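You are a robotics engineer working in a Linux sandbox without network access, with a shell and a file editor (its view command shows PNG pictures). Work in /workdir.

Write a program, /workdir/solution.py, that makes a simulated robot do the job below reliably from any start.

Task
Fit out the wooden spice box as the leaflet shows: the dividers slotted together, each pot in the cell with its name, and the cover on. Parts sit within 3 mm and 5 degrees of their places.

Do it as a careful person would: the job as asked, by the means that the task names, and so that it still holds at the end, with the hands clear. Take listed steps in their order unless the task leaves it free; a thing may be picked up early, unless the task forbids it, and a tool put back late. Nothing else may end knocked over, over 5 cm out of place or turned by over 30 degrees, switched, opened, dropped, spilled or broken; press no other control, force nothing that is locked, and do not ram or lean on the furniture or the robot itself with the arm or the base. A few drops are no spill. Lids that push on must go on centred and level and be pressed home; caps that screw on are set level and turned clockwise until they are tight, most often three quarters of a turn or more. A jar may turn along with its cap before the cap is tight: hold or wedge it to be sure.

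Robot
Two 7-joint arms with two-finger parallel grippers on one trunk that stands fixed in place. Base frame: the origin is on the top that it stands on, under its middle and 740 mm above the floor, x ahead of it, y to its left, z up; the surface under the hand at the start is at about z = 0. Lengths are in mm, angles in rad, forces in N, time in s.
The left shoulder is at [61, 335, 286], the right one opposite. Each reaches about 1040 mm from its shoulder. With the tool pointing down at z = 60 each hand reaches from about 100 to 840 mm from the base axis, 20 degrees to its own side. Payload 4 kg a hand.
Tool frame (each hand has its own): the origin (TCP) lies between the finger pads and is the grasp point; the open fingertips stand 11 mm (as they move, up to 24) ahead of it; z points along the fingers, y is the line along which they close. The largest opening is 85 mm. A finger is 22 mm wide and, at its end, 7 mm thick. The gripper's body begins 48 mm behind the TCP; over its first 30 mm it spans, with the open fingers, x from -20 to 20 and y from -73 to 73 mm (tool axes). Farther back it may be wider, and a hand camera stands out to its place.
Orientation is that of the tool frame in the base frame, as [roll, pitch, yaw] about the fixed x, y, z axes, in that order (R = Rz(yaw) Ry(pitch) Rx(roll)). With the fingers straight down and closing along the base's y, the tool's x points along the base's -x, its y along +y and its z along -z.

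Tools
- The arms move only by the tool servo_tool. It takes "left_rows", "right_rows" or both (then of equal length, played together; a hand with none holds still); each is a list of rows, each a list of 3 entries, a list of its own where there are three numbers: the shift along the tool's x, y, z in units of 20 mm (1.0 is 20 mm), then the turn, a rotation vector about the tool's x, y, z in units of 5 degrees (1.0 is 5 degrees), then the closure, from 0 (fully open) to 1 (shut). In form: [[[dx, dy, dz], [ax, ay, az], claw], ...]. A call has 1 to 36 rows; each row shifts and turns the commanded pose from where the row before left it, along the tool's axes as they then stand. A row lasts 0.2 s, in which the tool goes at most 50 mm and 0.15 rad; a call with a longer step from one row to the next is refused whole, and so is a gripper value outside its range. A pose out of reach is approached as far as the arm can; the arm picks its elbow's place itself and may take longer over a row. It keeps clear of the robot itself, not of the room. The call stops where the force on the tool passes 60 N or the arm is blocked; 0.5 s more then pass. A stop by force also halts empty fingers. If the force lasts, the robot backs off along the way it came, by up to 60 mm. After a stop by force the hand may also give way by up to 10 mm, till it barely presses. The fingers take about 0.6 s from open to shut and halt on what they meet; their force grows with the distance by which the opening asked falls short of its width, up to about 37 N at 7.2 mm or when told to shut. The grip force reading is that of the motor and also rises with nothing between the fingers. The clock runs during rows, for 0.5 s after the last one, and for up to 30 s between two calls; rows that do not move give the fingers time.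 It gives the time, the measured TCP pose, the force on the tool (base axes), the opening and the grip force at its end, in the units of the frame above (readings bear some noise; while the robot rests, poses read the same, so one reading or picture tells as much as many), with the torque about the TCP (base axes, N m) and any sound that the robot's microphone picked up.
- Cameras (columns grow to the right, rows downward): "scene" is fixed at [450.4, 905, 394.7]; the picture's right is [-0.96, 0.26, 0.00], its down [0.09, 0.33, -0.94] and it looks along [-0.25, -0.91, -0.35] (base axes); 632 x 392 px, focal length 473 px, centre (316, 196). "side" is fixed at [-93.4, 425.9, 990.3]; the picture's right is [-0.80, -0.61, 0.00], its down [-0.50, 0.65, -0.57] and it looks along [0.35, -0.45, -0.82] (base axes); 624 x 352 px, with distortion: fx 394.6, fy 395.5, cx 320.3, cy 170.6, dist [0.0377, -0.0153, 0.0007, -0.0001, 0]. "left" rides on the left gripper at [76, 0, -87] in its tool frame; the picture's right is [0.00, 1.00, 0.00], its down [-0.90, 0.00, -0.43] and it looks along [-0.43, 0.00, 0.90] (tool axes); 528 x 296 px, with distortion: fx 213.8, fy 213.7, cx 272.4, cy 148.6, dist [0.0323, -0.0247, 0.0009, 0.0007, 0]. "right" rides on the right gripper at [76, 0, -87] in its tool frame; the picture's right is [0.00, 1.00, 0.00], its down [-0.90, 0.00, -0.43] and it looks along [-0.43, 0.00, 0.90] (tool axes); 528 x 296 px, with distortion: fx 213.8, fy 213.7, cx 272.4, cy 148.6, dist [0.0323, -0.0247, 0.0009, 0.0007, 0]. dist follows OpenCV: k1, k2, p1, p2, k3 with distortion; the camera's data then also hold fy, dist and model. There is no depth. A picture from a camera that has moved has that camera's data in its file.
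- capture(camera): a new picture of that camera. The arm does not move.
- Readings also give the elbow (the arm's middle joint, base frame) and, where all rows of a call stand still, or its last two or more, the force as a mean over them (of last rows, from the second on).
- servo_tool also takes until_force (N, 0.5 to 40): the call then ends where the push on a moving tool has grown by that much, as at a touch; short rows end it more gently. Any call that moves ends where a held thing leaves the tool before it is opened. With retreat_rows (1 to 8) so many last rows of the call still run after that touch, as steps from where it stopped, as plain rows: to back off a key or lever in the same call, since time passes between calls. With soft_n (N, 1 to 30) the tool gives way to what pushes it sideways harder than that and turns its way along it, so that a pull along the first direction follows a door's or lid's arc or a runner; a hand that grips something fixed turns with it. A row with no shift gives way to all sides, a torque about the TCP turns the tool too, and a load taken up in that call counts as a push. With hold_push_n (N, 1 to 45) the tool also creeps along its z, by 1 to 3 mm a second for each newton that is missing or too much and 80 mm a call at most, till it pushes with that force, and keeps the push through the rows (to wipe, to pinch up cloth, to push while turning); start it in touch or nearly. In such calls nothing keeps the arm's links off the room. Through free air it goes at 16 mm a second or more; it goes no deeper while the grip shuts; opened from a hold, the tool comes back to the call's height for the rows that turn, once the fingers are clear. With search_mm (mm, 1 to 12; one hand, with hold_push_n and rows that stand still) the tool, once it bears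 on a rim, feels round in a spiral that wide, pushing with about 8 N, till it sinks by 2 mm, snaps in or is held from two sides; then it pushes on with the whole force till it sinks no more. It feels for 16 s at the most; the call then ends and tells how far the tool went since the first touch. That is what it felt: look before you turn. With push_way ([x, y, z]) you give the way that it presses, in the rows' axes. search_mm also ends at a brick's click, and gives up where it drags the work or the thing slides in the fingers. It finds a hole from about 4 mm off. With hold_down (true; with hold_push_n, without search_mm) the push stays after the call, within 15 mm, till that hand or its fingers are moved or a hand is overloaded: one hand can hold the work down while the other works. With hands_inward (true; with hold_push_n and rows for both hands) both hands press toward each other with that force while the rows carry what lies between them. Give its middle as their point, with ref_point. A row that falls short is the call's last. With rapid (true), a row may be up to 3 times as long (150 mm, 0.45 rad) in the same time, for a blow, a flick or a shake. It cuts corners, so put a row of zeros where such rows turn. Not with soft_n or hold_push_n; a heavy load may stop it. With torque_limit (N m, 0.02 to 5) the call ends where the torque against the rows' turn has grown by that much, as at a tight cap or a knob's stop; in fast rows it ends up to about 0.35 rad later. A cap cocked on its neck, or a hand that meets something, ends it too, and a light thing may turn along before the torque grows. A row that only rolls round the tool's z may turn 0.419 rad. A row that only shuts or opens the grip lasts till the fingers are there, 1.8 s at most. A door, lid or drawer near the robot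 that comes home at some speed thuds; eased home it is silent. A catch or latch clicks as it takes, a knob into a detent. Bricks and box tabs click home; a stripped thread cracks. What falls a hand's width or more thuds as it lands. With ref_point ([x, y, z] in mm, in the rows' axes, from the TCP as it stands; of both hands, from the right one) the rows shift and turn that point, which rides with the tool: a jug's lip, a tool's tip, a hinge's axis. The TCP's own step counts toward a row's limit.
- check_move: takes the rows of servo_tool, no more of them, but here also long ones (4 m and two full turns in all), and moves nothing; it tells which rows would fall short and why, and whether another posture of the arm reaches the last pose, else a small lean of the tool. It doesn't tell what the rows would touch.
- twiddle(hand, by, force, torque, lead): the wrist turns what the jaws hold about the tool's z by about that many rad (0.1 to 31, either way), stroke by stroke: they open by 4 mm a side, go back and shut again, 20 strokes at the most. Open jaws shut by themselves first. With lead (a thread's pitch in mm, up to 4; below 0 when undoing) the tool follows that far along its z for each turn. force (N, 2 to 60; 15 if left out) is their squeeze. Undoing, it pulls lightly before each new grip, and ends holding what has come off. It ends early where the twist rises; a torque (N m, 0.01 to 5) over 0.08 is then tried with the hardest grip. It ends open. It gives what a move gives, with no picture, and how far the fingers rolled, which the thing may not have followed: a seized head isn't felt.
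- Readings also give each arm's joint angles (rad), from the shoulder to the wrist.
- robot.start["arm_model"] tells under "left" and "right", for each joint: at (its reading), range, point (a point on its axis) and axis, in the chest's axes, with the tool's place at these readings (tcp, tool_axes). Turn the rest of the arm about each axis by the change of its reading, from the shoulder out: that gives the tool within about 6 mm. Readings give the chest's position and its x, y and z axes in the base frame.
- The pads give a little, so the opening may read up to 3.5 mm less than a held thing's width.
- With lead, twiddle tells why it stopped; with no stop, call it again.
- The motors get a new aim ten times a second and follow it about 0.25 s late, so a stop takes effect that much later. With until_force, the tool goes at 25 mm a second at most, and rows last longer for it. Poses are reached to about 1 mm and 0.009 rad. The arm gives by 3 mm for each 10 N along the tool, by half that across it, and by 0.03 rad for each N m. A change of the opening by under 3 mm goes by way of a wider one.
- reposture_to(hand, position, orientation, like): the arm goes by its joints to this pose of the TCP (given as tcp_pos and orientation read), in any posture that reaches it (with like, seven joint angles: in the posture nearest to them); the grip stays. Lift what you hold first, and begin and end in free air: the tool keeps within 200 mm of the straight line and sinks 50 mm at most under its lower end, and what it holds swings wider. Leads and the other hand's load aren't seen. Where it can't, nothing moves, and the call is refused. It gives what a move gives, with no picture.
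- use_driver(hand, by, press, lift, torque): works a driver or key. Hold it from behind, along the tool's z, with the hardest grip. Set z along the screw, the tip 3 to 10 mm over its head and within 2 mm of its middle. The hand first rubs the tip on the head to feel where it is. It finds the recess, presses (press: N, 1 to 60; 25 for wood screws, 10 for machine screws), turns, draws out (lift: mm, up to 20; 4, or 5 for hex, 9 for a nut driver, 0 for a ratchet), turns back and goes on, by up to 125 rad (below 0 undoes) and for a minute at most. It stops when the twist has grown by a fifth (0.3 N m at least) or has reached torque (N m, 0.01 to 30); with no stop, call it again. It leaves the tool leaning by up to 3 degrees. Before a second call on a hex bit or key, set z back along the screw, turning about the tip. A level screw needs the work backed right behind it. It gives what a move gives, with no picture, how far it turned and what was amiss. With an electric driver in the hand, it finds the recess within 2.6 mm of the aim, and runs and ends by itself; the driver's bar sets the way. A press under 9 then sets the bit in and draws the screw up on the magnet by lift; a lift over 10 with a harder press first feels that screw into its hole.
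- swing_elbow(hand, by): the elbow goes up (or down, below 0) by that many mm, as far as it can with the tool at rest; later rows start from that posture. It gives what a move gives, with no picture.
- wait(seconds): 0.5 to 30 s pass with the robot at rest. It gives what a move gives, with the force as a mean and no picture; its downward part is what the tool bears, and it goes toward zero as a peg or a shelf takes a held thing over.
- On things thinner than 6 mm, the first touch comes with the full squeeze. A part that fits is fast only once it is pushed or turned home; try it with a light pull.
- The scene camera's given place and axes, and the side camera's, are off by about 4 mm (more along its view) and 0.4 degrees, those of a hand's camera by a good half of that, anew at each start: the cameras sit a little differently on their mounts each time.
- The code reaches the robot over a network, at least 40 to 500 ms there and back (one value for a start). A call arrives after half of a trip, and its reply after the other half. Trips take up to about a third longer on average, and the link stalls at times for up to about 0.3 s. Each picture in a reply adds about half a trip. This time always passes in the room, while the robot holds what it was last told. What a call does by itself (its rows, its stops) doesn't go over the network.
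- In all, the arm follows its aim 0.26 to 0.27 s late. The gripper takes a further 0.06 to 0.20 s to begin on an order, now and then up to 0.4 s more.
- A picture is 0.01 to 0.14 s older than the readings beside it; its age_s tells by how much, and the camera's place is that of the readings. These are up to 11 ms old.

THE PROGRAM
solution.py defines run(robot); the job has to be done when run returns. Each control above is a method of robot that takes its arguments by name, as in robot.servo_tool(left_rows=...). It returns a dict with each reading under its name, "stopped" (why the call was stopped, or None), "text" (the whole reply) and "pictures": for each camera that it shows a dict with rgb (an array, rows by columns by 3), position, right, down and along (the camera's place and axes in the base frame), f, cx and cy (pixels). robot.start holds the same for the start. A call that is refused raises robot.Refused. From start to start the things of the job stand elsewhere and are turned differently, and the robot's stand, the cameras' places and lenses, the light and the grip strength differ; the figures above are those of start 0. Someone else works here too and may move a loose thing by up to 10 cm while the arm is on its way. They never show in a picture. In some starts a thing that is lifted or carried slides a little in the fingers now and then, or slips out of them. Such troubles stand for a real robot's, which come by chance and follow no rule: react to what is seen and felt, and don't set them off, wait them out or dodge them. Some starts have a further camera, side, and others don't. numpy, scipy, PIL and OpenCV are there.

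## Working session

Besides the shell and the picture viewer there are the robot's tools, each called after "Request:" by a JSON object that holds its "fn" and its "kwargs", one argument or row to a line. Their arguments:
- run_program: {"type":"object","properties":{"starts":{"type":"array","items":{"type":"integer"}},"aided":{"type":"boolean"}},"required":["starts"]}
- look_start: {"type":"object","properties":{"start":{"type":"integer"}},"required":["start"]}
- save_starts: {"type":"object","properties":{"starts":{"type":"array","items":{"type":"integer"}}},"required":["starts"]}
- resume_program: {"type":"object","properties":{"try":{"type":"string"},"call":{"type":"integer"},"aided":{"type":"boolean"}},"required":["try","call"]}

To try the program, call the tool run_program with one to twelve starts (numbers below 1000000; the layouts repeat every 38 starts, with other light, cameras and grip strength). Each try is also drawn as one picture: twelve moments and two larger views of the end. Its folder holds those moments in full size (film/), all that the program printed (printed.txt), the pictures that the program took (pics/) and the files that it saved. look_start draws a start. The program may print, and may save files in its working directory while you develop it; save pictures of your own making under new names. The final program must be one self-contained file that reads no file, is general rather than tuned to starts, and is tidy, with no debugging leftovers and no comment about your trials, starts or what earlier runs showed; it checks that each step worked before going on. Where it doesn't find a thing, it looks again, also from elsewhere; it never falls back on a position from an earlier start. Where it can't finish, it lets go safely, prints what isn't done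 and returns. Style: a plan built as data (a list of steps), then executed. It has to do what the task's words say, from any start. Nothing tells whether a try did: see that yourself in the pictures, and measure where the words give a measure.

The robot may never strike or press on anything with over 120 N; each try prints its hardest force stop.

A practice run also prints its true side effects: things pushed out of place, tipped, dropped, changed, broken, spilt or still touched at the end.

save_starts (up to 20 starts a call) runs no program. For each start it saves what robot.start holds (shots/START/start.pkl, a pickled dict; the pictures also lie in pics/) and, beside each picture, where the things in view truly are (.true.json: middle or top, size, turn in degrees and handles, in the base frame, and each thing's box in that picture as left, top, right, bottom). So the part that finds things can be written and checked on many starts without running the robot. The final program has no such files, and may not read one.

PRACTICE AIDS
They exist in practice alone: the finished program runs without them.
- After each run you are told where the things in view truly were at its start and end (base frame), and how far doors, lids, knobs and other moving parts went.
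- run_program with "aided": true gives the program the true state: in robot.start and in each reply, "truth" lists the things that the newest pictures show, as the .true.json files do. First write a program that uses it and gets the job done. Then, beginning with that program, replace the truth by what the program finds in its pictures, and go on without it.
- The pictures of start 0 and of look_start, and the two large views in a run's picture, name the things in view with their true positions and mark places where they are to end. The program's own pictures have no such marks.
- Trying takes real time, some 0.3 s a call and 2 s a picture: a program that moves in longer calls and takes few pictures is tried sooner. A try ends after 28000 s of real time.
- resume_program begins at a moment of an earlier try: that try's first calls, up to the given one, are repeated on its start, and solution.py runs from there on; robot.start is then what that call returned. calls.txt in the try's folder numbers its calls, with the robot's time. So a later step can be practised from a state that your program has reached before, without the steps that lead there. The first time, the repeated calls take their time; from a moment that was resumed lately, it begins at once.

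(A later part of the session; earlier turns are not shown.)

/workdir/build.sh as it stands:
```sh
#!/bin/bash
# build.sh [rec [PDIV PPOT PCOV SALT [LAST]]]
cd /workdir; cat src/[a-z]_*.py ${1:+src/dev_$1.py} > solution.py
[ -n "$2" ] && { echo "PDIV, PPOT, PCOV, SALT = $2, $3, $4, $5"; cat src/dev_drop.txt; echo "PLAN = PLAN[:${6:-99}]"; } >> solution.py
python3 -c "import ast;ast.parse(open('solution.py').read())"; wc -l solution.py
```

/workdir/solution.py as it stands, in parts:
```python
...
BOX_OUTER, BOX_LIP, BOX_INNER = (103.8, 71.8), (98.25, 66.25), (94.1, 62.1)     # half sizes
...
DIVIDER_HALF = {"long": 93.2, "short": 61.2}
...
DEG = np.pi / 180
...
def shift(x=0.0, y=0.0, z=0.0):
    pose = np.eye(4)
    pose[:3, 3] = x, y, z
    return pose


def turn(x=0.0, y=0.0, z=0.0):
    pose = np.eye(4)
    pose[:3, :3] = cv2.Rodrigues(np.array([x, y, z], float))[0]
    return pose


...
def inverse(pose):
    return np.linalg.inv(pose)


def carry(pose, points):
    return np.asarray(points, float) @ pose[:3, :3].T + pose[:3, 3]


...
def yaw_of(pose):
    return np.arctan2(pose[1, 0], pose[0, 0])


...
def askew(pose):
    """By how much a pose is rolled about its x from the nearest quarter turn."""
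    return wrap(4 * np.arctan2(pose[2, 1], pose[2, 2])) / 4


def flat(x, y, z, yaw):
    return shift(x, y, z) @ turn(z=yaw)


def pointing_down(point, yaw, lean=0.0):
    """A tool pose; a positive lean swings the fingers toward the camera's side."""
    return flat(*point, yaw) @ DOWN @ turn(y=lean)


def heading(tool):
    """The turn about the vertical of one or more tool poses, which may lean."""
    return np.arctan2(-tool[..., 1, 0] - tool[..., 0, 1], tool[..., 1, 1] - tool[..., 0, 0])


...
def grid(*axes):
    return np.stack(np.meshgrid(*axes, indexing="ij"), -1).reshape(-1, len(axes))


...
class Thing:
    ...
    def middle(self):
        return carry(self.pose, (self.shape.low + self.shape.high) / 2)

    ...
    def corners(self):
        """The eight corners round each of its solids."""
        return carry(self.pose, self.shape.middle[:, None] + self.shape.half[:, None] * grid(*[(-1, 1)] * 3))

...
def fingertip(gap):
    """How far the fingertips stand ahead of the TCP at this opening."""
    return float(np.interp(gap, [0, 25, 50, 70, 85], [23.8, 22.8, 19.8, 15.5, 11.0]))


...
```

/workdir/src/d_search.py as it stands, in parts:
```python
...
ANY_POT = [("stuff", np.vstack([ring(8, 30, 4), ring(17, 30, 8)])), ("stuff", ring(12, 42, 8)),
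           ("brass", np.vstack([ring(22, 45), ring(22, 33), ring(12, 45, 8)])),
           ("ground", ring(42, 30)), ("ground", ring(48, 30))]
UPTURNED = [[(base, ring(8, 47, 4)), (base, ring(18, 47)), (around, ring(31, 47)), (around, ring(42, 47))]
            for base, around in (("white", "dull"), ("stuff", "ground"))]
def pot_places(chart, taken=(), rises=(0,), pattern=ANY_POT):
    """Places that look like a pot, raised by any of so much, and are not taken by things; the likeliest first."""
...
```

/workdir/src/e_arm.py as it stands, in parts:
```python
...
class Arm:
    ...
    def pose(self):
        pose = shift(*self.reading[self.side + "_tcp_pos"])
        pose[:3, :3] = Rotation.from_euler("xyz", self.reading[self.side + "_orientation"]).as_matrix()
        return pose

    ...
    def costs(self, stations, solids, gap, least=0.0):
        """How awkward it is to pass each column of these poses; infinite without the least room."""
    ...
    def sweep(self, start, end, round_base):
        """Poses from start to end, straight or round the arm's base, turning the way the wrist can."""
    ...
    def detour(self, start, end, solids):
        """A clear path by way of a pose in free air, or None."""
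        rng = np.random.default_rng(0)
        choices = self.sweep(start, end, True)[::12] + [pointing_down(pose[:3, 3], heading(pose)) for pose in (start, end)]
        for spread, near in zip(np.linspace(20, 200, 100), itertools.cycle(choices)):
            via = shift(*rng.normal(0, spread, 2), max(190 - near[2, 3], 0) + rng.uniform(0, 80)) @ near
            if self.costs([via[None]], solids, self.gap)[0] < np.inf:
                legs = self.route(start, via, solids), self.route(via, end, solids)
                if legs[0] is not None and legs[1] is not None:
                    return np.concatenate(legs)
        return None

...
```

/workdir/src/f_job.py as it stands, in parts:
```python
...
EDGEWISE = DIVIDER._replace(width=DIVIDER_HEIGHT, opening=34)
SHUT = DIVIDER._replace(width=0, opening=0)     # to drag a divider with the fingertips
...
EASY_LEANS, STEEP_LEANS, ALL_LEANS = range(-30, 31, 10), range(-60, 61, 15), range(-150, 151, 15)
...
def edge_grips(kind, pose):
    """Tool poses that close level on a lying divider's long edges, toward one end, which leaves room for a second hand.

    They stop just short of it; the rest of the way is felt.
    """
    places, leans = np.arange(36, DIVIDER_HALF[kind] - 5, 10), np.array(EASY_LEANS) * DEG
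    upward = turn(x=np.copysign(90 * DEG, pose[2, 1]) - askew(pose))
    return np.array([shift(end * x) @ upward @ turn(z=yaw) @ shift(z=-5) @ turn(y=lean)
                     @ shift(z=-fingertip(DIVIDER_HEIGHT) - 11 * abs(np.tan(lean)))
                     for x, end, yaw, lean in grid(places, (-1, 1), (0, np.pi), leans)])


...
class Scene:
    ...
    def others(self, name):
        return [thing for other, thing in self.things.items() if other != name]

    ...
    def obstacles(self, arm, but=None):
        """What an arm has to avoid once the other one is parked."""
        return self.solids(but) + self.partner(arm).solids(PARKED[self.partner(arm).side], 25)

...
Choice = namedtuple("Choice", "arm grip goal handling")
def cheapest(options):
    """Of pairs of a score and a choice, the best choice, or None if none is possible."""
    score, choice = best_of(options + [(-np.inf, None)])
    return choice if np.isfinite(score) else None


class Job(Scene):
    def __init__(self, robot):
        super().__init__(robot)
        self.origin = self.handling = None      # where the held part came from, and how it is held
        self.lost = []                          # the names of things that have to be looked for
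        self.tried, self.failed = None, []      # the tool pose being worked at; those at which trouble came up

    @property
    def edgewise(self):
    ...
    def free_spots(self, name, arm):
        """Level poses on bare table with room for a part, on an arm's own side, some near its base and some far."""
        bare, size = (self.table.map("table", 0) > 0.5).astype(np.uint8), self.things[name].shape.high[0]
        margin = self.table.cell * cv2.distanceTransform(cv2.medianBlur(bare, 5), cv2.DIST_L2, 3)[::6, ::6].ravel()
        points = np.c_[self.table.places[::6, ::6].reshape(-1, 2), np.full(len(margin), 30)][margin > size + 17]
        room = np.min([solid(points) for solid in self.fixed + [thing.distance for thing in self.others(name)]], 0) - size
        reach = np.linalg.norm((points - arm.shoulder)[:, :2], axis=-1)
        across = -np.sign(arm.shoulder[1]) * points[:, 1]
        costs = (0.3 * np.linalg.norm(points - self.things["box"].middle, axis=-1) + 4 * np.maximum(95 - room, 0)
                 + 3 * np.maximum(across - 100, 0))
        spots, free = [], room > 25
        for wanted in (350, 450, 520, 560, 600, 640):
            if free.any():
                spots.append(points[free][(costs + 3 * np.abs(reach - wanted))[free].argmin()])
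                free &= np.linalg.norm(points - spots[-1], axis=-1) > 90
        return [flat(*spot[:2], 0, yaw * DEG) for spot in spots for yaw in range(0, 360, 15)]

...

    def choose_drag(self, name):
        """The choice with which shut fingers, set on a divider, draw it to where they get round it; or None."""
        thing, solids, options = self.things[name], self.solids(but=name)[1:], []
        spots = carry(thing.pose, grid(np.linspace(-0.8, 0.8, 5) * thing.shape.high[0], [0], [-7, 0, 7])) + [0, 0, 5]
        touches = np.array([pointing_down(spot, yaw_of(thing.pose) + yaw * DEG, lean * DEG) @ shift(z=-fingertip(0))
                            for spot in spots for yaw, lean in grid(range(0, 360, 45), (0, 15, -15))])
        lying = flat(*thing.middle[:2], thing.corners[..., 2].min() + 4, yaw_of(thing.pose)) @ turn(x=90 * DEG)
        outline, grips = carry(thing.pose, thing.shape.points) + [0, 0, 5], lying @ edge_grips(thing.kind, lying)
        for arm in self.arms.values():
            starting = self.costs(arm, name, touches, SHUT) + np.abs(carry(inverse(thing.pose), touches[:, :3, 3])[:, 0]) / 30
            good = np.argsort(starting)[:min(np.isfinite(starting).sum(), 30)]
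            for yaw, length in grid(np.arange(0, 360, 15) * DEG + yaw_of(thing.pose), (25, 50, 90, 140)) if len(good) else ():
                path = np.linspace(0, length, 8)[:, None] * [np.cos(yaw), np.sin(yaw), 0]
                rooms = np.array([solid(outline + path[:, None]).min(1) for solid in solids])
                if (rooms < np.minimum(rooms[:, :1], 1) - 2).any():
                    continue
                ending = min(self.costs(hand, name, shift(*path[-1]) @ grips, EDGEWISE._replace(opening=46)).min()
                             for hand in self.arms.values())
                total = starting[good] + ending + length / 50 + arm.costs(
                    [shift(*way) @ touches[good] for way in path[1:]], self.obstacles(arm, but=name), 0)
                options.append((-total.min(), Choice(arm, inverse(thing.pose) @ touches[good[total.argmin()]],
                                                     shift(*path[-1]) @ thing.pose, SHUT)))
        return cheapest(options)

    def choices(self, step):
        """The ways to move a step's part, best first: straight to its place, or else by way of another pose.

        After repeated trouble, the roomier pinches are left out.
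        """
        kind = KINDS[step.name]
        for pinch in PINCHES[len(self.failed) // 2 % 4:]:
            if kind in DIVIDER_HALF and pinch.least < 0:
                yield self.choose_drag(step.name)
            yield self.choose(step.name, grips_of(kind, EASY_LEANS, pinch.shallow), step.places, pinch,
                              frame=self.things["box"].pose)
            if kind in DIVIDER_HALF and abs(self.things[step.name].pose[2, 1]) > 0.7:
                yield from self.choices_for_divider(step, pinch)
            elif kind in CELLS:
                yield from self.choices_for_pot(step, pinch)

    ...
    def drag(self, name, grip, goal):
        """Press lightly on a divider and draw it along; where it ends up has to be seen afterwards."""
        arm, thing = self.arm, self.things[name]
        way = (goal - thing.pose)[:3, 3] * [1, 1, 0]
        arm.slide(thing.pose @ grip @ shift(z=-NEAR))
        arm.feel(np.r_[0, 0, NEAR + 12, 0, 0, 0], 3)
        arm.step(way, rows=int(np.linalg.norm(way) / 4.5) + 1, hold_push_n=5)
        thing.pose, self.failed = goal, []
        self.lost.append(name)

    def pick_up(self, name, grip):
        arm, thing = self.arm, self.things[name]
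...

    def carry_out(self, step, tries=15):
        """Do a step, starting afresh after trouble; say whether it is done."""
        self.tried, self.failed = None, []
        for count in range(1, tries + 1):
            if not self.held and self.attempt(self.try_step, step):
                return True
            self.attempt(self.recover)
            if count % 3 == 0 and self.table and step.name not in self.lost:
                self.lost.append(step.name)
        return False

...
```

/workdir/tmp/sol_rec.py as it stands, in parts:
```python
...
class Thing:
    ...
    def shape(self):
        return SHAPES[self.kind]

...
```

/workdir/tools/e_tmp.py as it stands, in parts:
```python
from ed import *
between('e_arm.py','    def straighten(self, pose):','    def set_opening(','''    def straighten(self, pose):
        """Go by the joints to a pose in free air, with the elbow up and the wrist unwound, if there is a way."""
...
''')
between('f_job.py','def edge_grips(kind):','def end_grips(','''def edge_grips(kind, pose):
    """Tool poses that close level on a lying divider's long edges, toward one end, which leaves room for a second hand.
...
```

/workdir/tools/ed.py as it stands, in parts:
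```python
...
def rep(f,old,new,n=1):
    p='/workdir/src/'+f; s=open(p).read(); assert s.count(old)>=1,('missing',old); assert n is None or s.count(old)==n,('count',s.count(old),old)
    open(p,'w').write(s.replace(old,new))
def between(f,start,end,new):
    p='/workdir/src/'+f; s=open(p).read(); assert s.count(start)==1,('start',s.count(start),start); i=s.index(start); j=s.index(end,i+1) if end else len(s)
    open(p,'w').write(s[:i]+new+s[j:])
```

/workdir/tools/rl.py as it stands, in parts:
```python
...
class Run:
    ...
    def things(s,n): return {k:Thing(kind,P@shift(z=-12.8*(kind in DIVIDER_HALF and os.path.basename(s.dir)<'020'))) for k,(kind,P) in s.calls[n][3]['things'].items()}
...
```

```bash
cd /workdir; cat src/d_search.py; cat src/dev_rec.py src/dev_drop.txt
```

```text
# ---------------------------------------------------------------------------------------------
# Searching: a pattern is a list of (material, points) that is slid over the table
# ---------------------------------------------------------------------------------------------
UNSEEN = 0.25                                   # what a place counts for where no picture shows it
SKY = np.array([0.0, 0.0, 1e4])


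class Chart:
    """What some views show of a square grid of places round a centre, at any height."""

    def __init__(self, views, centre, half, cell):
        self.views, self.cell, self.maps = views, cell, {}
        self.xs, self.ys = (c + np.arange(-h, h + cell / 2, cell) for c, h in zip(centre, np.broadcast_to(half, 2)))
        self.places = grid(self.xs, self.ys).reshape(len(self.xs), len(self.ys), 2)

    def map(self, material, z):
        """How much each place at about this height looks like a material; nearer views count more."""
        z = round(z / self.cell / 1.5) * self.cell * 1.5
        if (material, z) not in self.maps:
            points = np.dstack([self.places, np.full(self.places.shape[:2], z)])
            total, weights = np.full(points.shape[:2], 1e-3 * UNSEEN), 1e-3
            for view in self.views:
                like, seen = view.sample(view.looks_like(material), points)
                weight = seen * 300 ** 2 / ((points - view.origin) ** 2).sum(-1)
                total, weights = total + weight * like, weights + weight
            self.maps[material, z] = (total / weights).astype(np.float32)
        return self.maps[material, z]

    def mean(self, material, points):
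        """For each place, the mean of a map over points given from that place."""
        steps = np.round(points[:, :2] / self.cell).astype(int)
        rim, (rows, columns) = np.abs(steps).max() + 1, self.places.shape[:2]
        total, padded = np.zeros((rows, columns), np.float32), {}
        for (i, j), z in zip(steps + rim, points[:, 2]):
            plain = self.map(material, z)
            if id(plain) not in padded:
                padded[id(plain)] = np.pad(plain, rim, constant_values=UNSEEN)
            total += padded[id(plain)][i:i + rows, j:j + columns]
        return total / len(points)

    def score(self, pattern):
        """From 0 to 1 for each place; a pattern scores well only where all of its parts show."""
        return np.exp(np.mean([np.log(self.mean(*part) + 0.03) for part in pattern], 0))

    def best(self, pattern, yaws, rest=shift()):
        """The best score of a pattern that rests like this at any of these yaws, and the pose that has it."""
        found = []
        for yaw in yaws:
            score = self.score([(material, carry(turn(z=yaw) @ rest, points)) for material, points in pattern])
            found.append((score.max(), flat(*self.places.reshape(-1, 2)[score.argmax()], 0, yaw) @ rest))
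        return best_of(found)


def pattern_of(thing, eye=SKY, count=40, margin=(16, 22)):
    """Some points of each material that a thing shows to an eye, and of the ground round it."""
    corners = thing.corners.reshape(-1, 3)
    low, high = corners.min(0) - 25, corners.max(0) + 25
    xs, ys = np.arange(low[0], high[0], 1.5), np.arange(low[1], high[1], 1.5)
    level = grid(xs, ys, [(low[2] + high[2]) / 2])
    depth, material, _, owner = cast([thing], eye, level - eye)
    points = np.where(owner[:, None] < 0, level, eye + np.minimum(depth, 9)[:, None] * (level - eye))
    outside = 1.5 * cv2.distanceTransform((owner < 0).reshape(len(xs), -1).astype(np.uint8), cv2.DIST_L2, 3).ravel()
    parts = [("ground", (outside > margin[0]) & (outside < margin[1]))]
    for number in np.unique(material[owner >= 0]):
        area = ((material == number) & (owner >= 0)).reshape(len(xs), -1).astype(np.uint8)
        inside = cv2.distanceTransform(area, cv2.DIST_L2, 3).ravel()
        parts.append((MATERIALS[number], inside >= min(0.5 * inside.max(), 4)))
    pick = np.random.default_rng(0).permutation
    return [(name, points[pick(np.flatnonzero(where))[:count]]) for name, where in parts if where.sum() > 30]


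def divider_pattern(half):
    """A divider's middle line and the ground round it, which show alike whether it stands or lies."""
    along = np.linspace(6 - half, half - 6, 12)
    parts = [("beech", grid(along, [0], [-5, 5])), ("ground", grid(along, [-22, 22], [0]))]
    for end in (-1, 1):
        parts.append(("beech", grid(end * (half - np.array([5, 12])), [0], [-5, 5])))
        parts.append(("ground", grid(end * (half + np.array([8, 16])), [0], [-8, 8])))
    return parts


EMPTY_BOX = [part for part in pattern_of(Thing("box", shift())) if part[0] != "beech"]
PATTERNS = {"box": [part for part in EMPTY_BOX if part[0] in ("ground", "walnut")],
            "cover": pattern_of(Thing("cover", shift())),
            **{kind: divider_pattern(half) for kind, half in DIVIDER_HALF.items()}}


def leaflet_pattern():
    """The foot of the leaflet, in a frame in the middle of its front edge, with y pointing back."""
    along, slope = np.linspace(-200, 200, 15), np.tan(LEAFLET_LEAN)
    parts = [("paper", grid(along, [6], [6 / slope])), ("ground", grid(along, [-10], [0]))]
    for end in (-1, 1):
        parts.append(("stuff", np.array([(end * x, slope * z, z) for x in (195, 203) for z in (8, 25, 45)])))
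        parts.append(("ground", grid(end * np.array([220, 228]), [0, 8, 16], [0])))
    return parts


def board_pattern(half):
    """The inside and the outside of each of a board's edges."""
    edges = [grid(*[[end], np.linspace(-0.9, 0.9, 9)][::order]) for end in (-1, 1) for order in (1, -1)]
    return [(material, np.c_[np.vstack(edges) * np.add(half, out), np.full(36, BOARD_Z)])
            for material, out in (("board", -15), ("board", -4), ("table", 4))]


def walls(chart, foot):
    """The walls where the table ends behind the leaflet and to its right."""
    ground = cv2.erode((chart.map("ground", 0) > 0.8).astype(np.uint8), np.ones((5, 5), np.uint8))
    places = np.c_[chart.places[ground > 0], np.zeros(ground.sum())]
    places = places[(places - foot[:3, 3]) @ foot[:3, 1] < 330]
    ways = [(foot @ turn(z=angle))[:3, 1] for angle in np.arange(-8, 8.1, 0.5) * DEG]
    back = min(ways, key=lambda way: np.percentile(places @ way, 99.9) - np.mean(places @ way))
    return [(way, np.percentile(places @ way, 99.9)) for way in (back, np.cross(back, [0, 0, 1]))]


def agreement(thing, view, others, centre):
    """By how many square mm, as far off as centre, the colours suit the other things better with this one added."""
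    corners = carry(inverse(view.camera), thing.corners).reshape(-1, 3)
    depth = carry(inverse(view.camera), centre)[2]
    spots = (corners[:, :2] * depth / np.maximum(corners[:, 2:], 20)).clip(-1.3 * depth, 1.3 * depth)
    points = carry(view.camera, grid(*[np.arange(axis.min(), axis.max() + 1, 1.5) for axis in spots.T], [depth]))
    _, material, _, owner = cast([thing, *others], view.origin, points - view.origin)
    points, material = points[owner == 0], material[owner == 0]
    if not len(points):
        return 0.0
    rgb, seen = view.sample(view.rgb, points)
    tone, both = tones(rgb), np.stack([material, cast(others, view.origin, points - view.origin)[1]])
    suits = np.where(both == 0, background(tone), (1 - background(tone) + likeness(tone, both)) / 2)
    return (seen * (suits[0] - suits[1])).sum() * 1.5 ** 2


def merit(thing, share, views, others, centre):
    """What speaks for a fitted pose: its colours, and the share of its edges that were found."""
    return np.mean([agreement(thing, view, others, centre) for view in views]) + 500 * share


def fallen_poses(thing, chart):
    """Rough poses at which a chart may show the box, the cover or a divider, the likeliest first."""
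    yaws, rests = np.arange(0, 180, 4) * DEG, [shift(z=z) for z in (4, 20, 36, 56)]
    if thing.kind == "box":
        yaws, rests = yaw_of(thing.pose) + np.arange(-60, 61, 4) * DEG, [shift()]
    elif thing.kind in DIVIDER_HALF:
        rests = [shift(z=z) @ turn(y=np.arcsin(rise / DIVIDER_HALF[thing.kind]))
                 for z, rise in grid((3, 14, 26, 38), (0, 11, -11, 23, -23)) if abs(rise) < z]
    return [pose for _, pose in sorted((chart.best(PATTERNS[thing.kind], yaws, rest) for rest in rests),
                                       key=lambda entry: -entry[0])]


def notch_contrast(kind, pose, view):
    """By how much the colour changes across the places of a divider's notches."""
    places, edge = NOTCHES[kind]
    lines = np.array([grid(x + np.arange(-11, 12), [0], [edge * z]) for x in places for z in (5, 8)])
    rgb, seen = view.sample(view.rgb, carry(pose, lines))
    change = np.linalg.norm(rgb - np.median(rgb, axis=1, keepdims=True), axis=-1).max(1)
    return np.mean(change * seen.all(1))


def by_notches(kind, pose, views):
    """A divider's pose, turned over if views of its face clearly show the notches in the other edge."""
    views = [view for view in views if abs(unit(view.origin - pose[:3, 3]) @ pose[:3, 1]) > 0.5]
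    over = pose @ turn(x=np.pi)
    here, there = (sum(notch_contrast(kind, way, view) for view in views) for way in (pose, over))
    return over if there > 1.5 * here + 10 else pose


def fit_fallen(kind, guesses, views, others):
    """The share of edges found and the pose that fits the views best from some rough poses, tipped every way."""
    if kind in DIVIDER_HALF:
        tips = [turn(x=roll * DEG) for roll in range(0, 360, 45)]
    else:
        tips = [turn(x=x * DEG, y=y * DEG) for x, y in ((0, 0), (15, 0), (-15, 0), (0, 12), (0, -12))]
    found = []
    for guess, tip in itertools.product(guesses, tips[:1] if kind == "box" else tips):
        thing = Thing(kind, guess @ tip)
        share = fit(thing, views, others, ON_TABLE if kind == "box" else ANYHOW, (14, 9, 6, 4, 2.5, 2))
        found.append((merit(thing, share, views, others, guesses[0][:3, 3]), share, thing.pose))
    _, share, pose = best_of(found)
    if kind in DIVIDER_HALF:                    # its roll shows poorly, but mostly it stands or lies flat
        pose = by_notches(kind, pose, views) @ turn(x=-askew(pose) if abs(askew(pose)) < 20 * DEG else 0)
    return share, pose


# ---------------------------------------------------------------------------------------------
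# Pots, which may stand, lean or lie
# ---------------------------------------------------------------------------------------------
LEGIBLE = 0.55                                  # how clearly a name has to show on a lid


def ring(radius, z, count=16):
    angles = np.arange(count) * 2 * np.pi / count
    return np.c_[radius * np.cos(angles), radius * np.sin(angles), np.full(count, z)]


ANY_POT = [("stuff", np.vstack([ring(8, 30, 4), ring(17, 30, 8)])), ("stuff", ring(12, 42, 8)),
           ("brass", np.vstack([ring(22, 45), ring(22, 33), ring(12, 45, 8)])),
           ("ground", ring(42, 30)), ("ground", ring(48, 30))]
UPTURNED = [[(base, ring(8, 47, 4)), (base, ring(18, 47)), (around, ring(31, 47)), (around, ring(42, 47))]
            for base, around in (("white", "dull"), ("stuff", "ground"))]


def pot_places(chart, taken=(), rises=(0,), pattern=ANY_POT):
    """Places that look like a pot, raised by any of so much, and are not taken by things; the likeliest first."""
    score = np.max([chart.score([(material, points + [0, 0, rise]) for material, points in pattern])
                    * (chart.mean(pattern[0][0], ring(10, pattern[0][1][0, 2] + rise)) > 0.5) for rise in rises], 0)
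    peaks = (score == maximum_filter(score, int(44 / chart.cell))) & (score > 0.4)
    places = chart.places[peaks][np.argsort(-score[peaks])]
    for thing in taken:
        local = carry(inverse(thing.pose), np.c_[places, np.full(len(places), thing.middle[2])])
        places = places[np.maximum(thing.shape.low - local, local - thing.shape.high).max(-1) > 8]
    return places


def fallen_pot_places(chart, taken=(), rises=(0,)):
    """The likeliest places of a pot that may show no lid, taken in turn from each way it can look."""
    ranks = [pot_places(chart, taken, rises, pattern)[:count] for pattern, count in zip([ANY_POT, *UPTURNED], (4, 2, 2))]
    places = []
    for place in itertools.chain(*itertools.zip_longest(*ranks)):
        if place is not None and all(np.linalg.norm(place - other) > 20 for other in places):
            places.append(place)
    return np.reshape(places, (-1, 2))


def spice_scores(pose, views):
    """For each spice, the share of a pot at this pose that has its colour; glare passes for salt."""
    samples = []
    for view in views:
        points = dict(pattern_of(Thing("salt", pose), view.origin, count=200)).get("salt", pose[None, :3, 3])
        rgb, seen = view.sample(view.rgb, points)
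        samples.append(rgb[seen])
    tone = tones(np.vstack(samples))
    return {name: likeness(tone, name).sum() / max(len(tone), 50) * (0.4 if name == "salt" else 1) for name in CELLS}


def foot_of(pot):
    """The height of a pot's lowest point."""
    tilt = tilt_of(pot.pose)
    return pot.middle[2] - POT_RADIUS * np.sin(tilt) - POT_HEIGHT / 2 * abs(np.cos(tilt))


def resting(pot, eye, grounds):
    """Poses much like the pot's, along the same line of sight, in which it stands or lies flat."""
    lying = abs(pot.pose[2, 2]) < 0.7
    axis = unit(pot.pose[:3, 2] * ([1, 1, 0] if lying else [0, 0, 1]))
    if axis @ pot.pose[:3, 2] < np.cos(12 * DEG):
        return []
    righted = turn(*Rotation.align_vectors([axis], [pot.pose[:3, 2]])[0].as_rotvec()) @ shift(*-pot.middle) @ pot.pose
    sight, height = (pot.middle - eye) / (pot.middle - eye)[2], POT_RADIUS if lying else POT_HEIGHT / 2
    return [shift(*eye + sight * (ground + height - eye[2])) @ righted for ground in grounds]


def fit_pot(name, guesses, views, others, reaches=(10, 7, 4, 2.5, 2)):
    """From some guessed poses, how surely the views show a pot, and where.

    One view tells little of its distance, so then it is expected to rest on something.
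    """
    first, found = Thing(name, guesses[0]), []
    boxed = any(t.kind == "box" and (np.abs(carry(inverse(t.pose), first.middle))[:2] < BOX_INNER).all() for t in others)
    grounds = [foot_of(first)] if foot_of(first) > BOARD_Z + 6 else [FLOOR_Z] if boxed else [0, BOARD_Z]

    def attempt(pose, freedom, bonus):
        pot = Thing(name, pose)
        share = fit(pot, views, others, freedom, reaches)
        adrift = abs(foot_of(pot) - np.clip(foot_of(pot), min(grounds), max(grounds))) * (len(views) == 1)
        bonus += 2500 * max(LEGIBLE, *(read_label(name, pot.pose, view)[0] for view in views)) - 25 * adrift
        found.append((merit(pot, share, views, others, first.middle) + bonus, share, pot))

    for pose in guesses:
        attempt(pose, ANYHOW, 0)
    for start in (first, best_of(found)[2]):
        for pose in resting(start, views[0].origin, grounds):
            attempt(pose, ON_TABLE, 70)
    _, share, pot = best_of(found)
    for fitted in (pot.pose, pot.pose @ shift(z=POT_HEIGHT) @ DOWN):            # glare may hide which end is the lid
        clearness, pose = best_of(read_label(name, fitted, view) for view in views)
        if clearness > LEGIBLE:
            return max(share, clearness), shift(*(fitted - pose)[:3, 3] * (0.5 if share > 0.5 else 0)) @ pose
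    return share, pot.pose


def find_pot(views, place, others, name=None, heights=(30,)):
    """How surely the views show a pot near a place, with its middle at about one of these heights, and where."""
    charts = [Chart([view.beside(others)], place, 64, 2.0) for view in views]
    near, guesses = np.linalg.norm(charts[0].places - place, axis=-1) < 24, []
    tilts = {0: 1, 20: 8, 50: 8, 90: 16, **({135: 8, 180: 1} if name else {})}  # each with so many bearings
    for height, (tilt, count) in itertools.product(heights, tilts.items()):
        for way in np.arange(count) * 2 * np.pi / count:
            pose, score = flat(0, 0, height, way) @ turn(y=tilt * DEG) @ shift(z=-POT_HEIGHT / 2), near
            for view, chart in zip(views, charts):
                pattern = pattern_of(Thing("salt", pose), view.origin - [*place, 0], margin=(3, 7))
                score = score * chart.score([("stuff" if part == "salt" else part, points) for part, points in pattern])
            guesses.append((score.max(), shift(*charts[0].places.reshape(-1, 2)[score.argmax()]) @ pose))
    likeliest = [pose for _, pose in sorted(guesses, key=lambda guess: -guess[0])[:5]]
    scores = spice_scores(likeliest[0], views)
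    return fit_pot(name or max(scores, key=scores.get), [guesses[0][1], *likeliest], views, others)


def fine_detail(image):
    return image - cv2.GaussianBlur(image, (0, 0), 2.5)


def label_image(name):
    """The middle of a lid at two pixels a mm: a white label with the name in black."""
    ink = np.zeros((120, 800), np.uint8)
    cv2.putText(ink, name.upper(), (20, 90), cv2.FONT_HERSHEY_SIMPLEX, 2.5, 255, 10)
    x, y, width, height = cv2.boundingRect(ink)
    size = 2 * np.round(5 * np.array(LETTERING[name])).astype(int)
    ink = cv2.resize(ink[y:y + height, x:x + width], size, interpolation=cv2.INTER_AREA)
    label = 1 - np.pad(ink, [[(114 - size[1]) // 2] * 2, [(364 - size[0]) // 2] * 2]) / np.float32(255)
    lid = np.pad(label, [[23, 23], [18, 18]], constant_values=0.9 if name == "salt" else 0.4)
    lid = cv2.GaussianBlur(cv2.resize(lid, (80, 32), interpolation=cv2.INTER_AREA), (0, 0), 1.1)
    return fine_detail(lid)[2:-2, 4:-4]


def read_label(name, pose, view, reach=3):
    """How clearly a name shows on a lid, and the pot's pose turned and shifted by up to reach to suit it."""
    if unit(view.origin - carry(pose, [0, 0, POT_HEIGHT])) @ pose[:3, 2] < 0.35:
        return 0.0, pose
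    half = int(2 * reach) + 42
    axis = (np.arange(2 * half) - half + 0.5) / 2
    points = carry(pose, grid(-axis, axis, [POT_HEIGHT])[:, [1, 0, 2]]).reshape(2 * half, 2 * half, 3)
    lid, label = fine_detail(np.log(view.sample(view.rgb, points)[0][..., 1] + 25)), label_image(name)
    margins = (np.array(lid.shape) - label.shape) // 2 - int(2 * reach)

    def match(angle):
        turned = cv2.warpAffine(lid, cv2.getRotationMatrix2D((half - 0.5, half - 0.5), -angle, 1), lid.shape)
        scores = cv2.matchTemplate(turned[margins[0]:-margins[0], margins[1]:-margins[1]], label, cv2.TM_CCOEFF_NORMED)
        _, score, _, (column, row) = cv2.minMaxLoc(scores)
        return score, angle, (column - int(2 * reach)) / 2, (int(2 * reach) - row) / 2

    rough = max(map(match, np.arange(0.0, 360, 3)))[1]
    score, angle, x, y = max(map(match, rough + np.arange(-2, 2.1, 0.5)))
    return score, pose @ turn(z=angle * DEG) @ shift(x, y)


def name_scores(pose, views, farther=()):
    """For each spice, how well a pot's label and colour suit it; farther views count for the colour alone."""
    colours = spice_scores(pose, [*views, *farther])
    return {name: np.log(colours[name] + 0.02) + 8 * max(LEGIBLE, *(read_label(name, pose, view)[0] for view in views))
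            for name in CELLS}


def name_of(pose, views):
    scores = name_scores(pose, views)
    return max(scores, key=scores.get)


# ======================= development only =======================
import pickle, sys, time, traceback
np.set_printoptions(precision=1, suppress=True, linewidth=200)
_TR = None
REPLAY = None
_JOB = None
def _t(*a):
    if _TR is not None:
        print(*a, file=_TR, flush=True)
def _six(P):
    u = untwist(P); return np.r_[u[:3], u[3:] / DEG]
def _pv(P):
    return np.r_[P[:3, 3], yaw_of(P) / DEG, tilt_of(P) / DEG]
class Rec:
    def __init__(s, robot, out):
        s.robot, s.start, s.Refused, s.n, s.clock, s.out = robot, robot.start, robot.Refused, 0, 0, out
        if REPLAY: s.old = open(REPLAY[0], 'rb'); s.start = pickle.load(s.old)[2]
        if out: pickle.dump(('start', {}, s.start, None), out)
    def __getattr__(s, name):
        def call(**k):
            s.n += 1
            try:
                if REPLAY and s.n <= REPLAY[1]:
                    o = pickle.load(s.old); r = o[2]
                    if o[0] != name or o[1].keys() != k.keys(): raise SystemExit('replay differs at %d' % s.n)
                    if isinstance(r, str): raise s.Refused(r)
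                else:
                    r = getattr(s.robot, name)(**k)
            except s.Refused as e:
                _t('#%d' % s.n, name, 'REFUSED', e)
                if s.out: pickle.dump((name, k, str(e), None), s.out)
                raise
            j = _JOB
            who = [f.name for f in traceback.extract_stack()[:-1] if f.name not in ('w', 'call', 'send', 'follow', 'look', 'dsend', 'attempt')][-3:]
            snap = dict(things={n: (t.kind, t.pose.copy()) for n, t in j.things.items()}, held=j.held, grip=j.grip, who=who,
                        placed=dict(j.placed), corr={a: j.arms[a].eye.correction for a in j.arms}) if name == 'capture' else None
            if s.out: pickle.dump((name, k, r, snap), s.out); s.out.flush()
            s.clock = r.get('clock', s.clock)
            side = k.get('hand') or k.get('camera') or ('left' if 'left_rows' in k else 'right')
            if name == 'capture':
                _t('#%d %.0fs PIC %s %s' % (s.n, s.clock, side, '>'.join(who)))
            else:
                rows = k.get(side + '_rows', [])
                _t('#%d %.0fs %s %s[%d]' % (s.n, s.clock, '>'.join(who), side[0], len(rows)), np.array(r[side + '_tcp_pos']), 'F', np.array(r[side + '_ft_force']),
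                   'gap %.1f' % r[side + '_finger_gap'], 'J', np.array(r[side + '_joint angles']), ('STOP ' + str(r['stopped'])) if r['stopped'] else '',
                   ' '.join(l for l in r['text'].split('\n') if 'sound' in l.lower() or 'heard' in l.lower()))
            return r
        return call
def _wrap(cls, name, show):
    f = getattr(cls, name)
    def w(s, *a, **k):
        t0 = time.process_time()
        try:
            r = f(s, *a, **k)
        except Trouble as e:
            _t('   !', name, type(e).__name__, e); raise
        _t('   ', name, show(s, r, *a), '(%.1fs)' % (time.process_time() - t0)); return r
    setattr(cls, name, w)
_wrap(Scene, 'refine', lambda s, r, n, *a: '%s %.2f %s' % (n, r, _pv(s.things[n].pose)))
_wrap(Scene, 'locate', lambda s, r, n, *a: '%s %s' % (n, _pv(s.things[n].pose)))
_cal = Scene.calibrate
def calibrate(s, arm):
    was = arm.eye.calibrated; _cal(s, arm)
    if not was: _t('    calibrated', arm.side, _six(arm.eye.correction))
Scene.calibrate = calibrate
_wrap(Scene, 'survey', lambda s, r: ''.join('\n        %s %s' % (n, _pv(t.pose)) for n, t in s.things.items()))
_wrap(Scene, 'search', lambda s, r, n, p: '%s at %s %s %s' % (n, p, r, _pv(s.things[n].pose)))
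_wrap(Job, 'hand_over', lambda s, r, st: 'done')
_wrap(Job, 'check_hold', lambda s, r, v: 'grip %s' % _six(s.grip @ DOWN))
_wrap(Scene, 'side_view', lambda s, r: 'own' if r.eye is s.partner(s.arm).eye else _six(r.eye.correction))
_wrap(Job, 'line_up', lambda s, r, p, *a: 'height %s err %s' % (r if r is None else round(r, 1), _six(inverse(s.things['box'].pose @ p) @ s.things[s.held].pose)))
_wrap(Job, 'lower', lambda s, r, *a: r)
_wrap(Job, "plan", lambda s, r, st: "%s %s open %.0f least %.0f tool %s lean %.0f" % (st.name, r[0].side, r[3].opening, r[3].least, (s.things[st.name].pose @ r[1])[:3, 3], np.degrees(np.arccos(np.clip(-(s.things[st.name].pose @ r[1])[2, 2], -1, 1)))))
_wrap(Job, 'sits', lambda s, r, st: '%s %s %s' % (st.name, r, min((_six(inverse(s.things['box'].pose @ p) @ s.things[st.name].pose) for p in st.places), key=np.linalg.norm)))
_print = print
def print(*a, **k):
    _print(*a, **k)
    if a and isinstance(a[0], (ValueError, IndexError, cv2.error)) and 'file' not in k: _print('BUG', traceback.format_exc())
    if 'file' not in k and _TR is not sys.stdout: _t('>>>', *a)
_init = Job.__init__
def _newinit(s, robot):
    global _JOB
    _JOB = s; _init(s, robot)
Job.__init__ = _newinit
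_run = run
def run(robot, record=True):
    global _TR
    _TR = open('trace.txt', 'w') if record else sys.stdout
    rec = Rec(robot, open('rec.pkl', 'wb') if record else None)
    try:
        _run(rec)
    except Exception:
        _t(traceback.format_exc()); raise
    print('clock %.0f calls %d cpu %.0f' % (rec.clock, rec.n, time.process_time()))

_DROPS = None; _ARMED = None
_approach = Job.approach
def approach(s, place):
    global _DROPS, _ARMED
    if _DROPS is None:
        rng = np.random.default_rng(int(abs(s.robot.start['left_tcp_pos'][0]) * 1000 + abs(s.things['box'].pose[0, 3])) + SALT)
        _DROPS = {n: rng.uniform(0.1, 1.15) for n in KINDS if rng.uniform() < (PDIV if 'div' in n else PPOT if n in CELLS else PCOV)}
    _ARMED = _DROPS.pop(s.held, None)
    return _approach(s, place)
Job.approach = approach
_send = Arm.send
def dsend(a, steps, **o):
    global _ARMED
    if _ARMED is None or not a.width or len(steps) < 3: return _send(a, steps, **o)
    if _ARMED > 1:
        _ARMED = (_ARMED - 1) * 6; return _send(a, steps, **o)
    k = int(_ARMED * len(steps)); _ARMED = None; w, a.width = a.width, None
    rows = a.rows(steps[:k]); a.opening = w + 14; rows += a.rows((list(steps[k:]) + [np.zeros(6)] * 3)[:3]); a.opening = 0
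    a.robot.servo_tool(**{a.side + '_rows': rows[:36]}); a.width = w
    print('TEST DROP', _JOB.held)
    return _send(a, [np.zeros(6)] * 5)
Arm.send = dsend
```

```bash
cd /workdir/tools; cat ed.py; cat > e40.py <<'EOF'
from ed import *
F='../src/f_job.py' if False else 'f_job.py'
rep(F, '''    """Tool poses that close level on a lying divider's long edges, toward one end, which leaves room for a second hand.

    They stop just short of it; the rest of the way is felt.
    """
    places, leans = np.arange(36, DIVIDER_HALF[kind] - 5, 10), np.array(EASY_LEANS) * DEG
    upward = turn(x=np.copysign(90 * DEG, pose[2, 1]) - askew(pose))
''', '''    """Tool poses that close on a lying divider's long edges, toward one end, which leaves room for a second hand.

    They stop just short of it; the rest of the way is felt. If it lies aslant, they slant half as much.
    """
    places, leans = np.arange(36, DIVIDER_HALF[kind] - 5, 10), np.array(EASY_LEANS) * DEG
    upward = turn(x=np.copysign(90 * DEG, pose[2, 1]) - askew(pose) / 2)
''')
between(F, '    def choose_drag(self, name):', '    def choices(self, step):', '''    def choose_drag(self, name):
        """The choice with which shut fingers, set on a divider, draw it to where they get round it; or None."""
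        thing, solids, options = self.things[name], self.solids(but=name)[1:], []
        spots = carry(thing.pose, grid(np.linspace(-0.8, 0.8, 5) * thing.shape.high[0], [0], [-7, 0, 7])) + [0, 0, 5]
        touches = np.array([pointing_down(spot, yaw_of(thing.pose) + yaw * DEG, lean * DEG) @ shift(z=-fingertip(0))
                            for spot in spots for yaw, lean in grid(range(0, 360, 45), (0, 15, -15))])
        off_middle = np.abs(carry(inverse(thing.pose), touches[:, :3, 3])[:, 0])
        lying = flat(*thing.middle[:2], thing.corners[..., 2].min() + 4, yaw_of(thing.pose)) @ turn(x=90 * DEG)
        outline, grips = carry(thing.pose, thing.shape.points) + [0, 0, 5], lying @ edge_grips(thing.kind, lying)
        ways = grid(np.arange(0, 360, 15) * DEG + yaw_of(thing.pose), (25, 50, 90, 140))
        for arm in self.arms.values():
            starting = self.costs(arm, name, touches, SHUT) + off_middle / 30
            good = np.argsort(starting)[:min(np.isfinite(starting).sum(), 30)]
            for yaw, length in ways if len(good) else ():
                path = np.linspace(0, length, 8)[:, None] * [np.cos(yaw), np.sin(yaw), 0]
                rooms = np.array([solid(outline + path[:, None]).min(1) for solid in solids])
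                if (rooms < np.minimum(rooms[:, :1], 1) - 2).any():
                    continue
                ending = min(self.costs(hand, name, shift(*path[-1]) @ grips, EDGEWISE._replace(opening=46)).min()
                             for hand in self.arms.values())
                repeating = 3 * sum(np.linalg.norm(path[-1] - way) < 35 for way in self.drags)
                total = starting[good] + ending + repeating + length / 50 + arm.costs(
                    [shift(*way) @ touches[good] for way in path[1:]], self.obstacles(arm, but=name), 0)
                options.append((-total.min(), Choice(arm, inverse(thing.pose) @ touches[good[total.argmin()]],
                                                     shift(*path[-1]) @ thing.pose, SHUT)))
        return cheapest(options)

''')
rep(F, '''        self.tried, self.failed = None, []      # the tool pose being worked at; those at which trouble came up
''', '''        self.tried, self.failed = None, []      # the tool pose being worked at; those at which trouble came up
        self.drags = []                         # the ways that the part in work has been drawn
''')
rep(F, '''        thing.pose, self.failed = goal, []
        self.lost.append(name)
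''', '''        thing.pose, self.failed = goal, []
        self.drags.append(way)
        self.lost.append(name)
''')
rep(F, '''    def carry_out(self, step, tries=15):
        """Do a step, starting afresh after trouble; say whether it is done."""
        self.tried, self.failed = None, []
''', '''    def carry_out(self, step, tries=20):
        """Do a step, starting afresh after trouble; say whether it is done."""
        self.tried, self.failed, self.drags = None, [], []
''')
rep(F, '''        room = np.min([solid(points) for solid in self.fixed + [thing.distance for thing in self.others(name)]], 0) - size
''', '''        solids = self.fixed + [thing.distance for thing in self.others(name)]
        room = np.min([solid(points) for solid in solids], 0) - size
''')
rep('e_arm.py', '''        choices = self.sweep(start, end, True)[::12] + [pointing_down(pose[:3, 3], heading(pose)) for pose in (start, end)]
''', '''        choices = self.sweep(start, end, True)[::12]
        choices += [pointing_down(pose[:3, 3], heading(pose)) for pose in (start, end)]
''')
rep('d_search.py', '''    ranks = [pot_places(chart, taken, rises, pattern)[:count] for pattern, count in zip([ANY_POT, *UPTURNED], (4, 2, 2))]
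''', '''    ranks = [pot_places(chart, taken, rises, pattern)[:count]
             for pattern, count in zip([ANY_POT, *UPTURNED], (4, 2, 2))]
''')
rep('d_search.py', '''    boxed = any(t.kind == "box" and (np.abs(carry(inverse(t.pose), first.middle))[:2] < BOX_INNER).all() for t in others)
''', '''    boxed = any((np.abs(carry(inverse(thing.pose), first.middle))[:2] < BOX_INNER).all()
                for thing in others if thing.kind == "box")
''')
EOF
python3 e40.py; cd ..; ./build.sh; awk 'length > 120 {print FILENAME": "FNR": "length}' solution.py
```

```text
"""edit helper: rep(file, old, new) / between(file, start, end, new)"""
def rep(f,old,new,n=1):
    p='/workdir/src/'+f; s=open(p).read(); assert s.count(old)>=1,('missing',old); assert n is None or s.count(old)==n,('count',s.count(old),old)
    open(p,'w').write(s.replace(old,new))
def between(f,start,end,new):
    p='/workdir/src/'+f; s=open(p).read(); assert s.count(start)==1,('start',s.count(start),start); i=s.index(start); j=s.index(end,i+1) if end else len(s)
    open(p,'w').write(s[:i]+new+s[j:])
2201 solution.py
```

```bash
cd /workdir; cp -r src hist/v15; cat tools/dryv.sh; (bash tools/dryv.sh 0 2>&1 | tail -8); (LIE=1 bash tools/dryv.sh 38 2>&1 | tail -8)
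```

```text
cd /workdir/tools; export OMP_NUM_THREADS=1; o=${1:-0}; (python3 -W ignore dry.py $(seq $o 2 $((o+37))) > ../tmp/d0.txt 2>&1 & python3 -W ignore dry.py $(seq $((o+1)) 2 $((o+37))) > ../tmp/d1.txt 2>&1; wait)
cat ../tmp/d0.txt ../tmp/d1.txt | grep -v '^[0-9]* OK' | sort | uniq -c | cut -c1-200; echo OK: $(cat ../tmp/d?.txt | grep -c '^[0-9]* OK')
OK: 38
      1 46 FAIL long:r>l@[340, -110, 190](279,0.68,0.70) seek[30, 20] seek[30, 20] seek[30, 20] seek[30, 20] seek[30, 20] seek[30, 20] | 210s 93 calls 26 pics cpu 9
     20 no hand can move the left divider
OK: 37
```

```bash
cd /workdir; ./build.sh rec; tail -5 solution.py; df -h /workdir | tail -1; du -sh runs
```

```text
2297 solution.py
    try:
        _run(rec)
    except Exception:
        _t(traceback.format_exc()); raise
    print('clock %.0f calls %d cpu %.0f' % (rec.clock, rec.n, time.process_time()))
/dev/vda        252G  5.7G   76G   7% /
4.1G	runs
```

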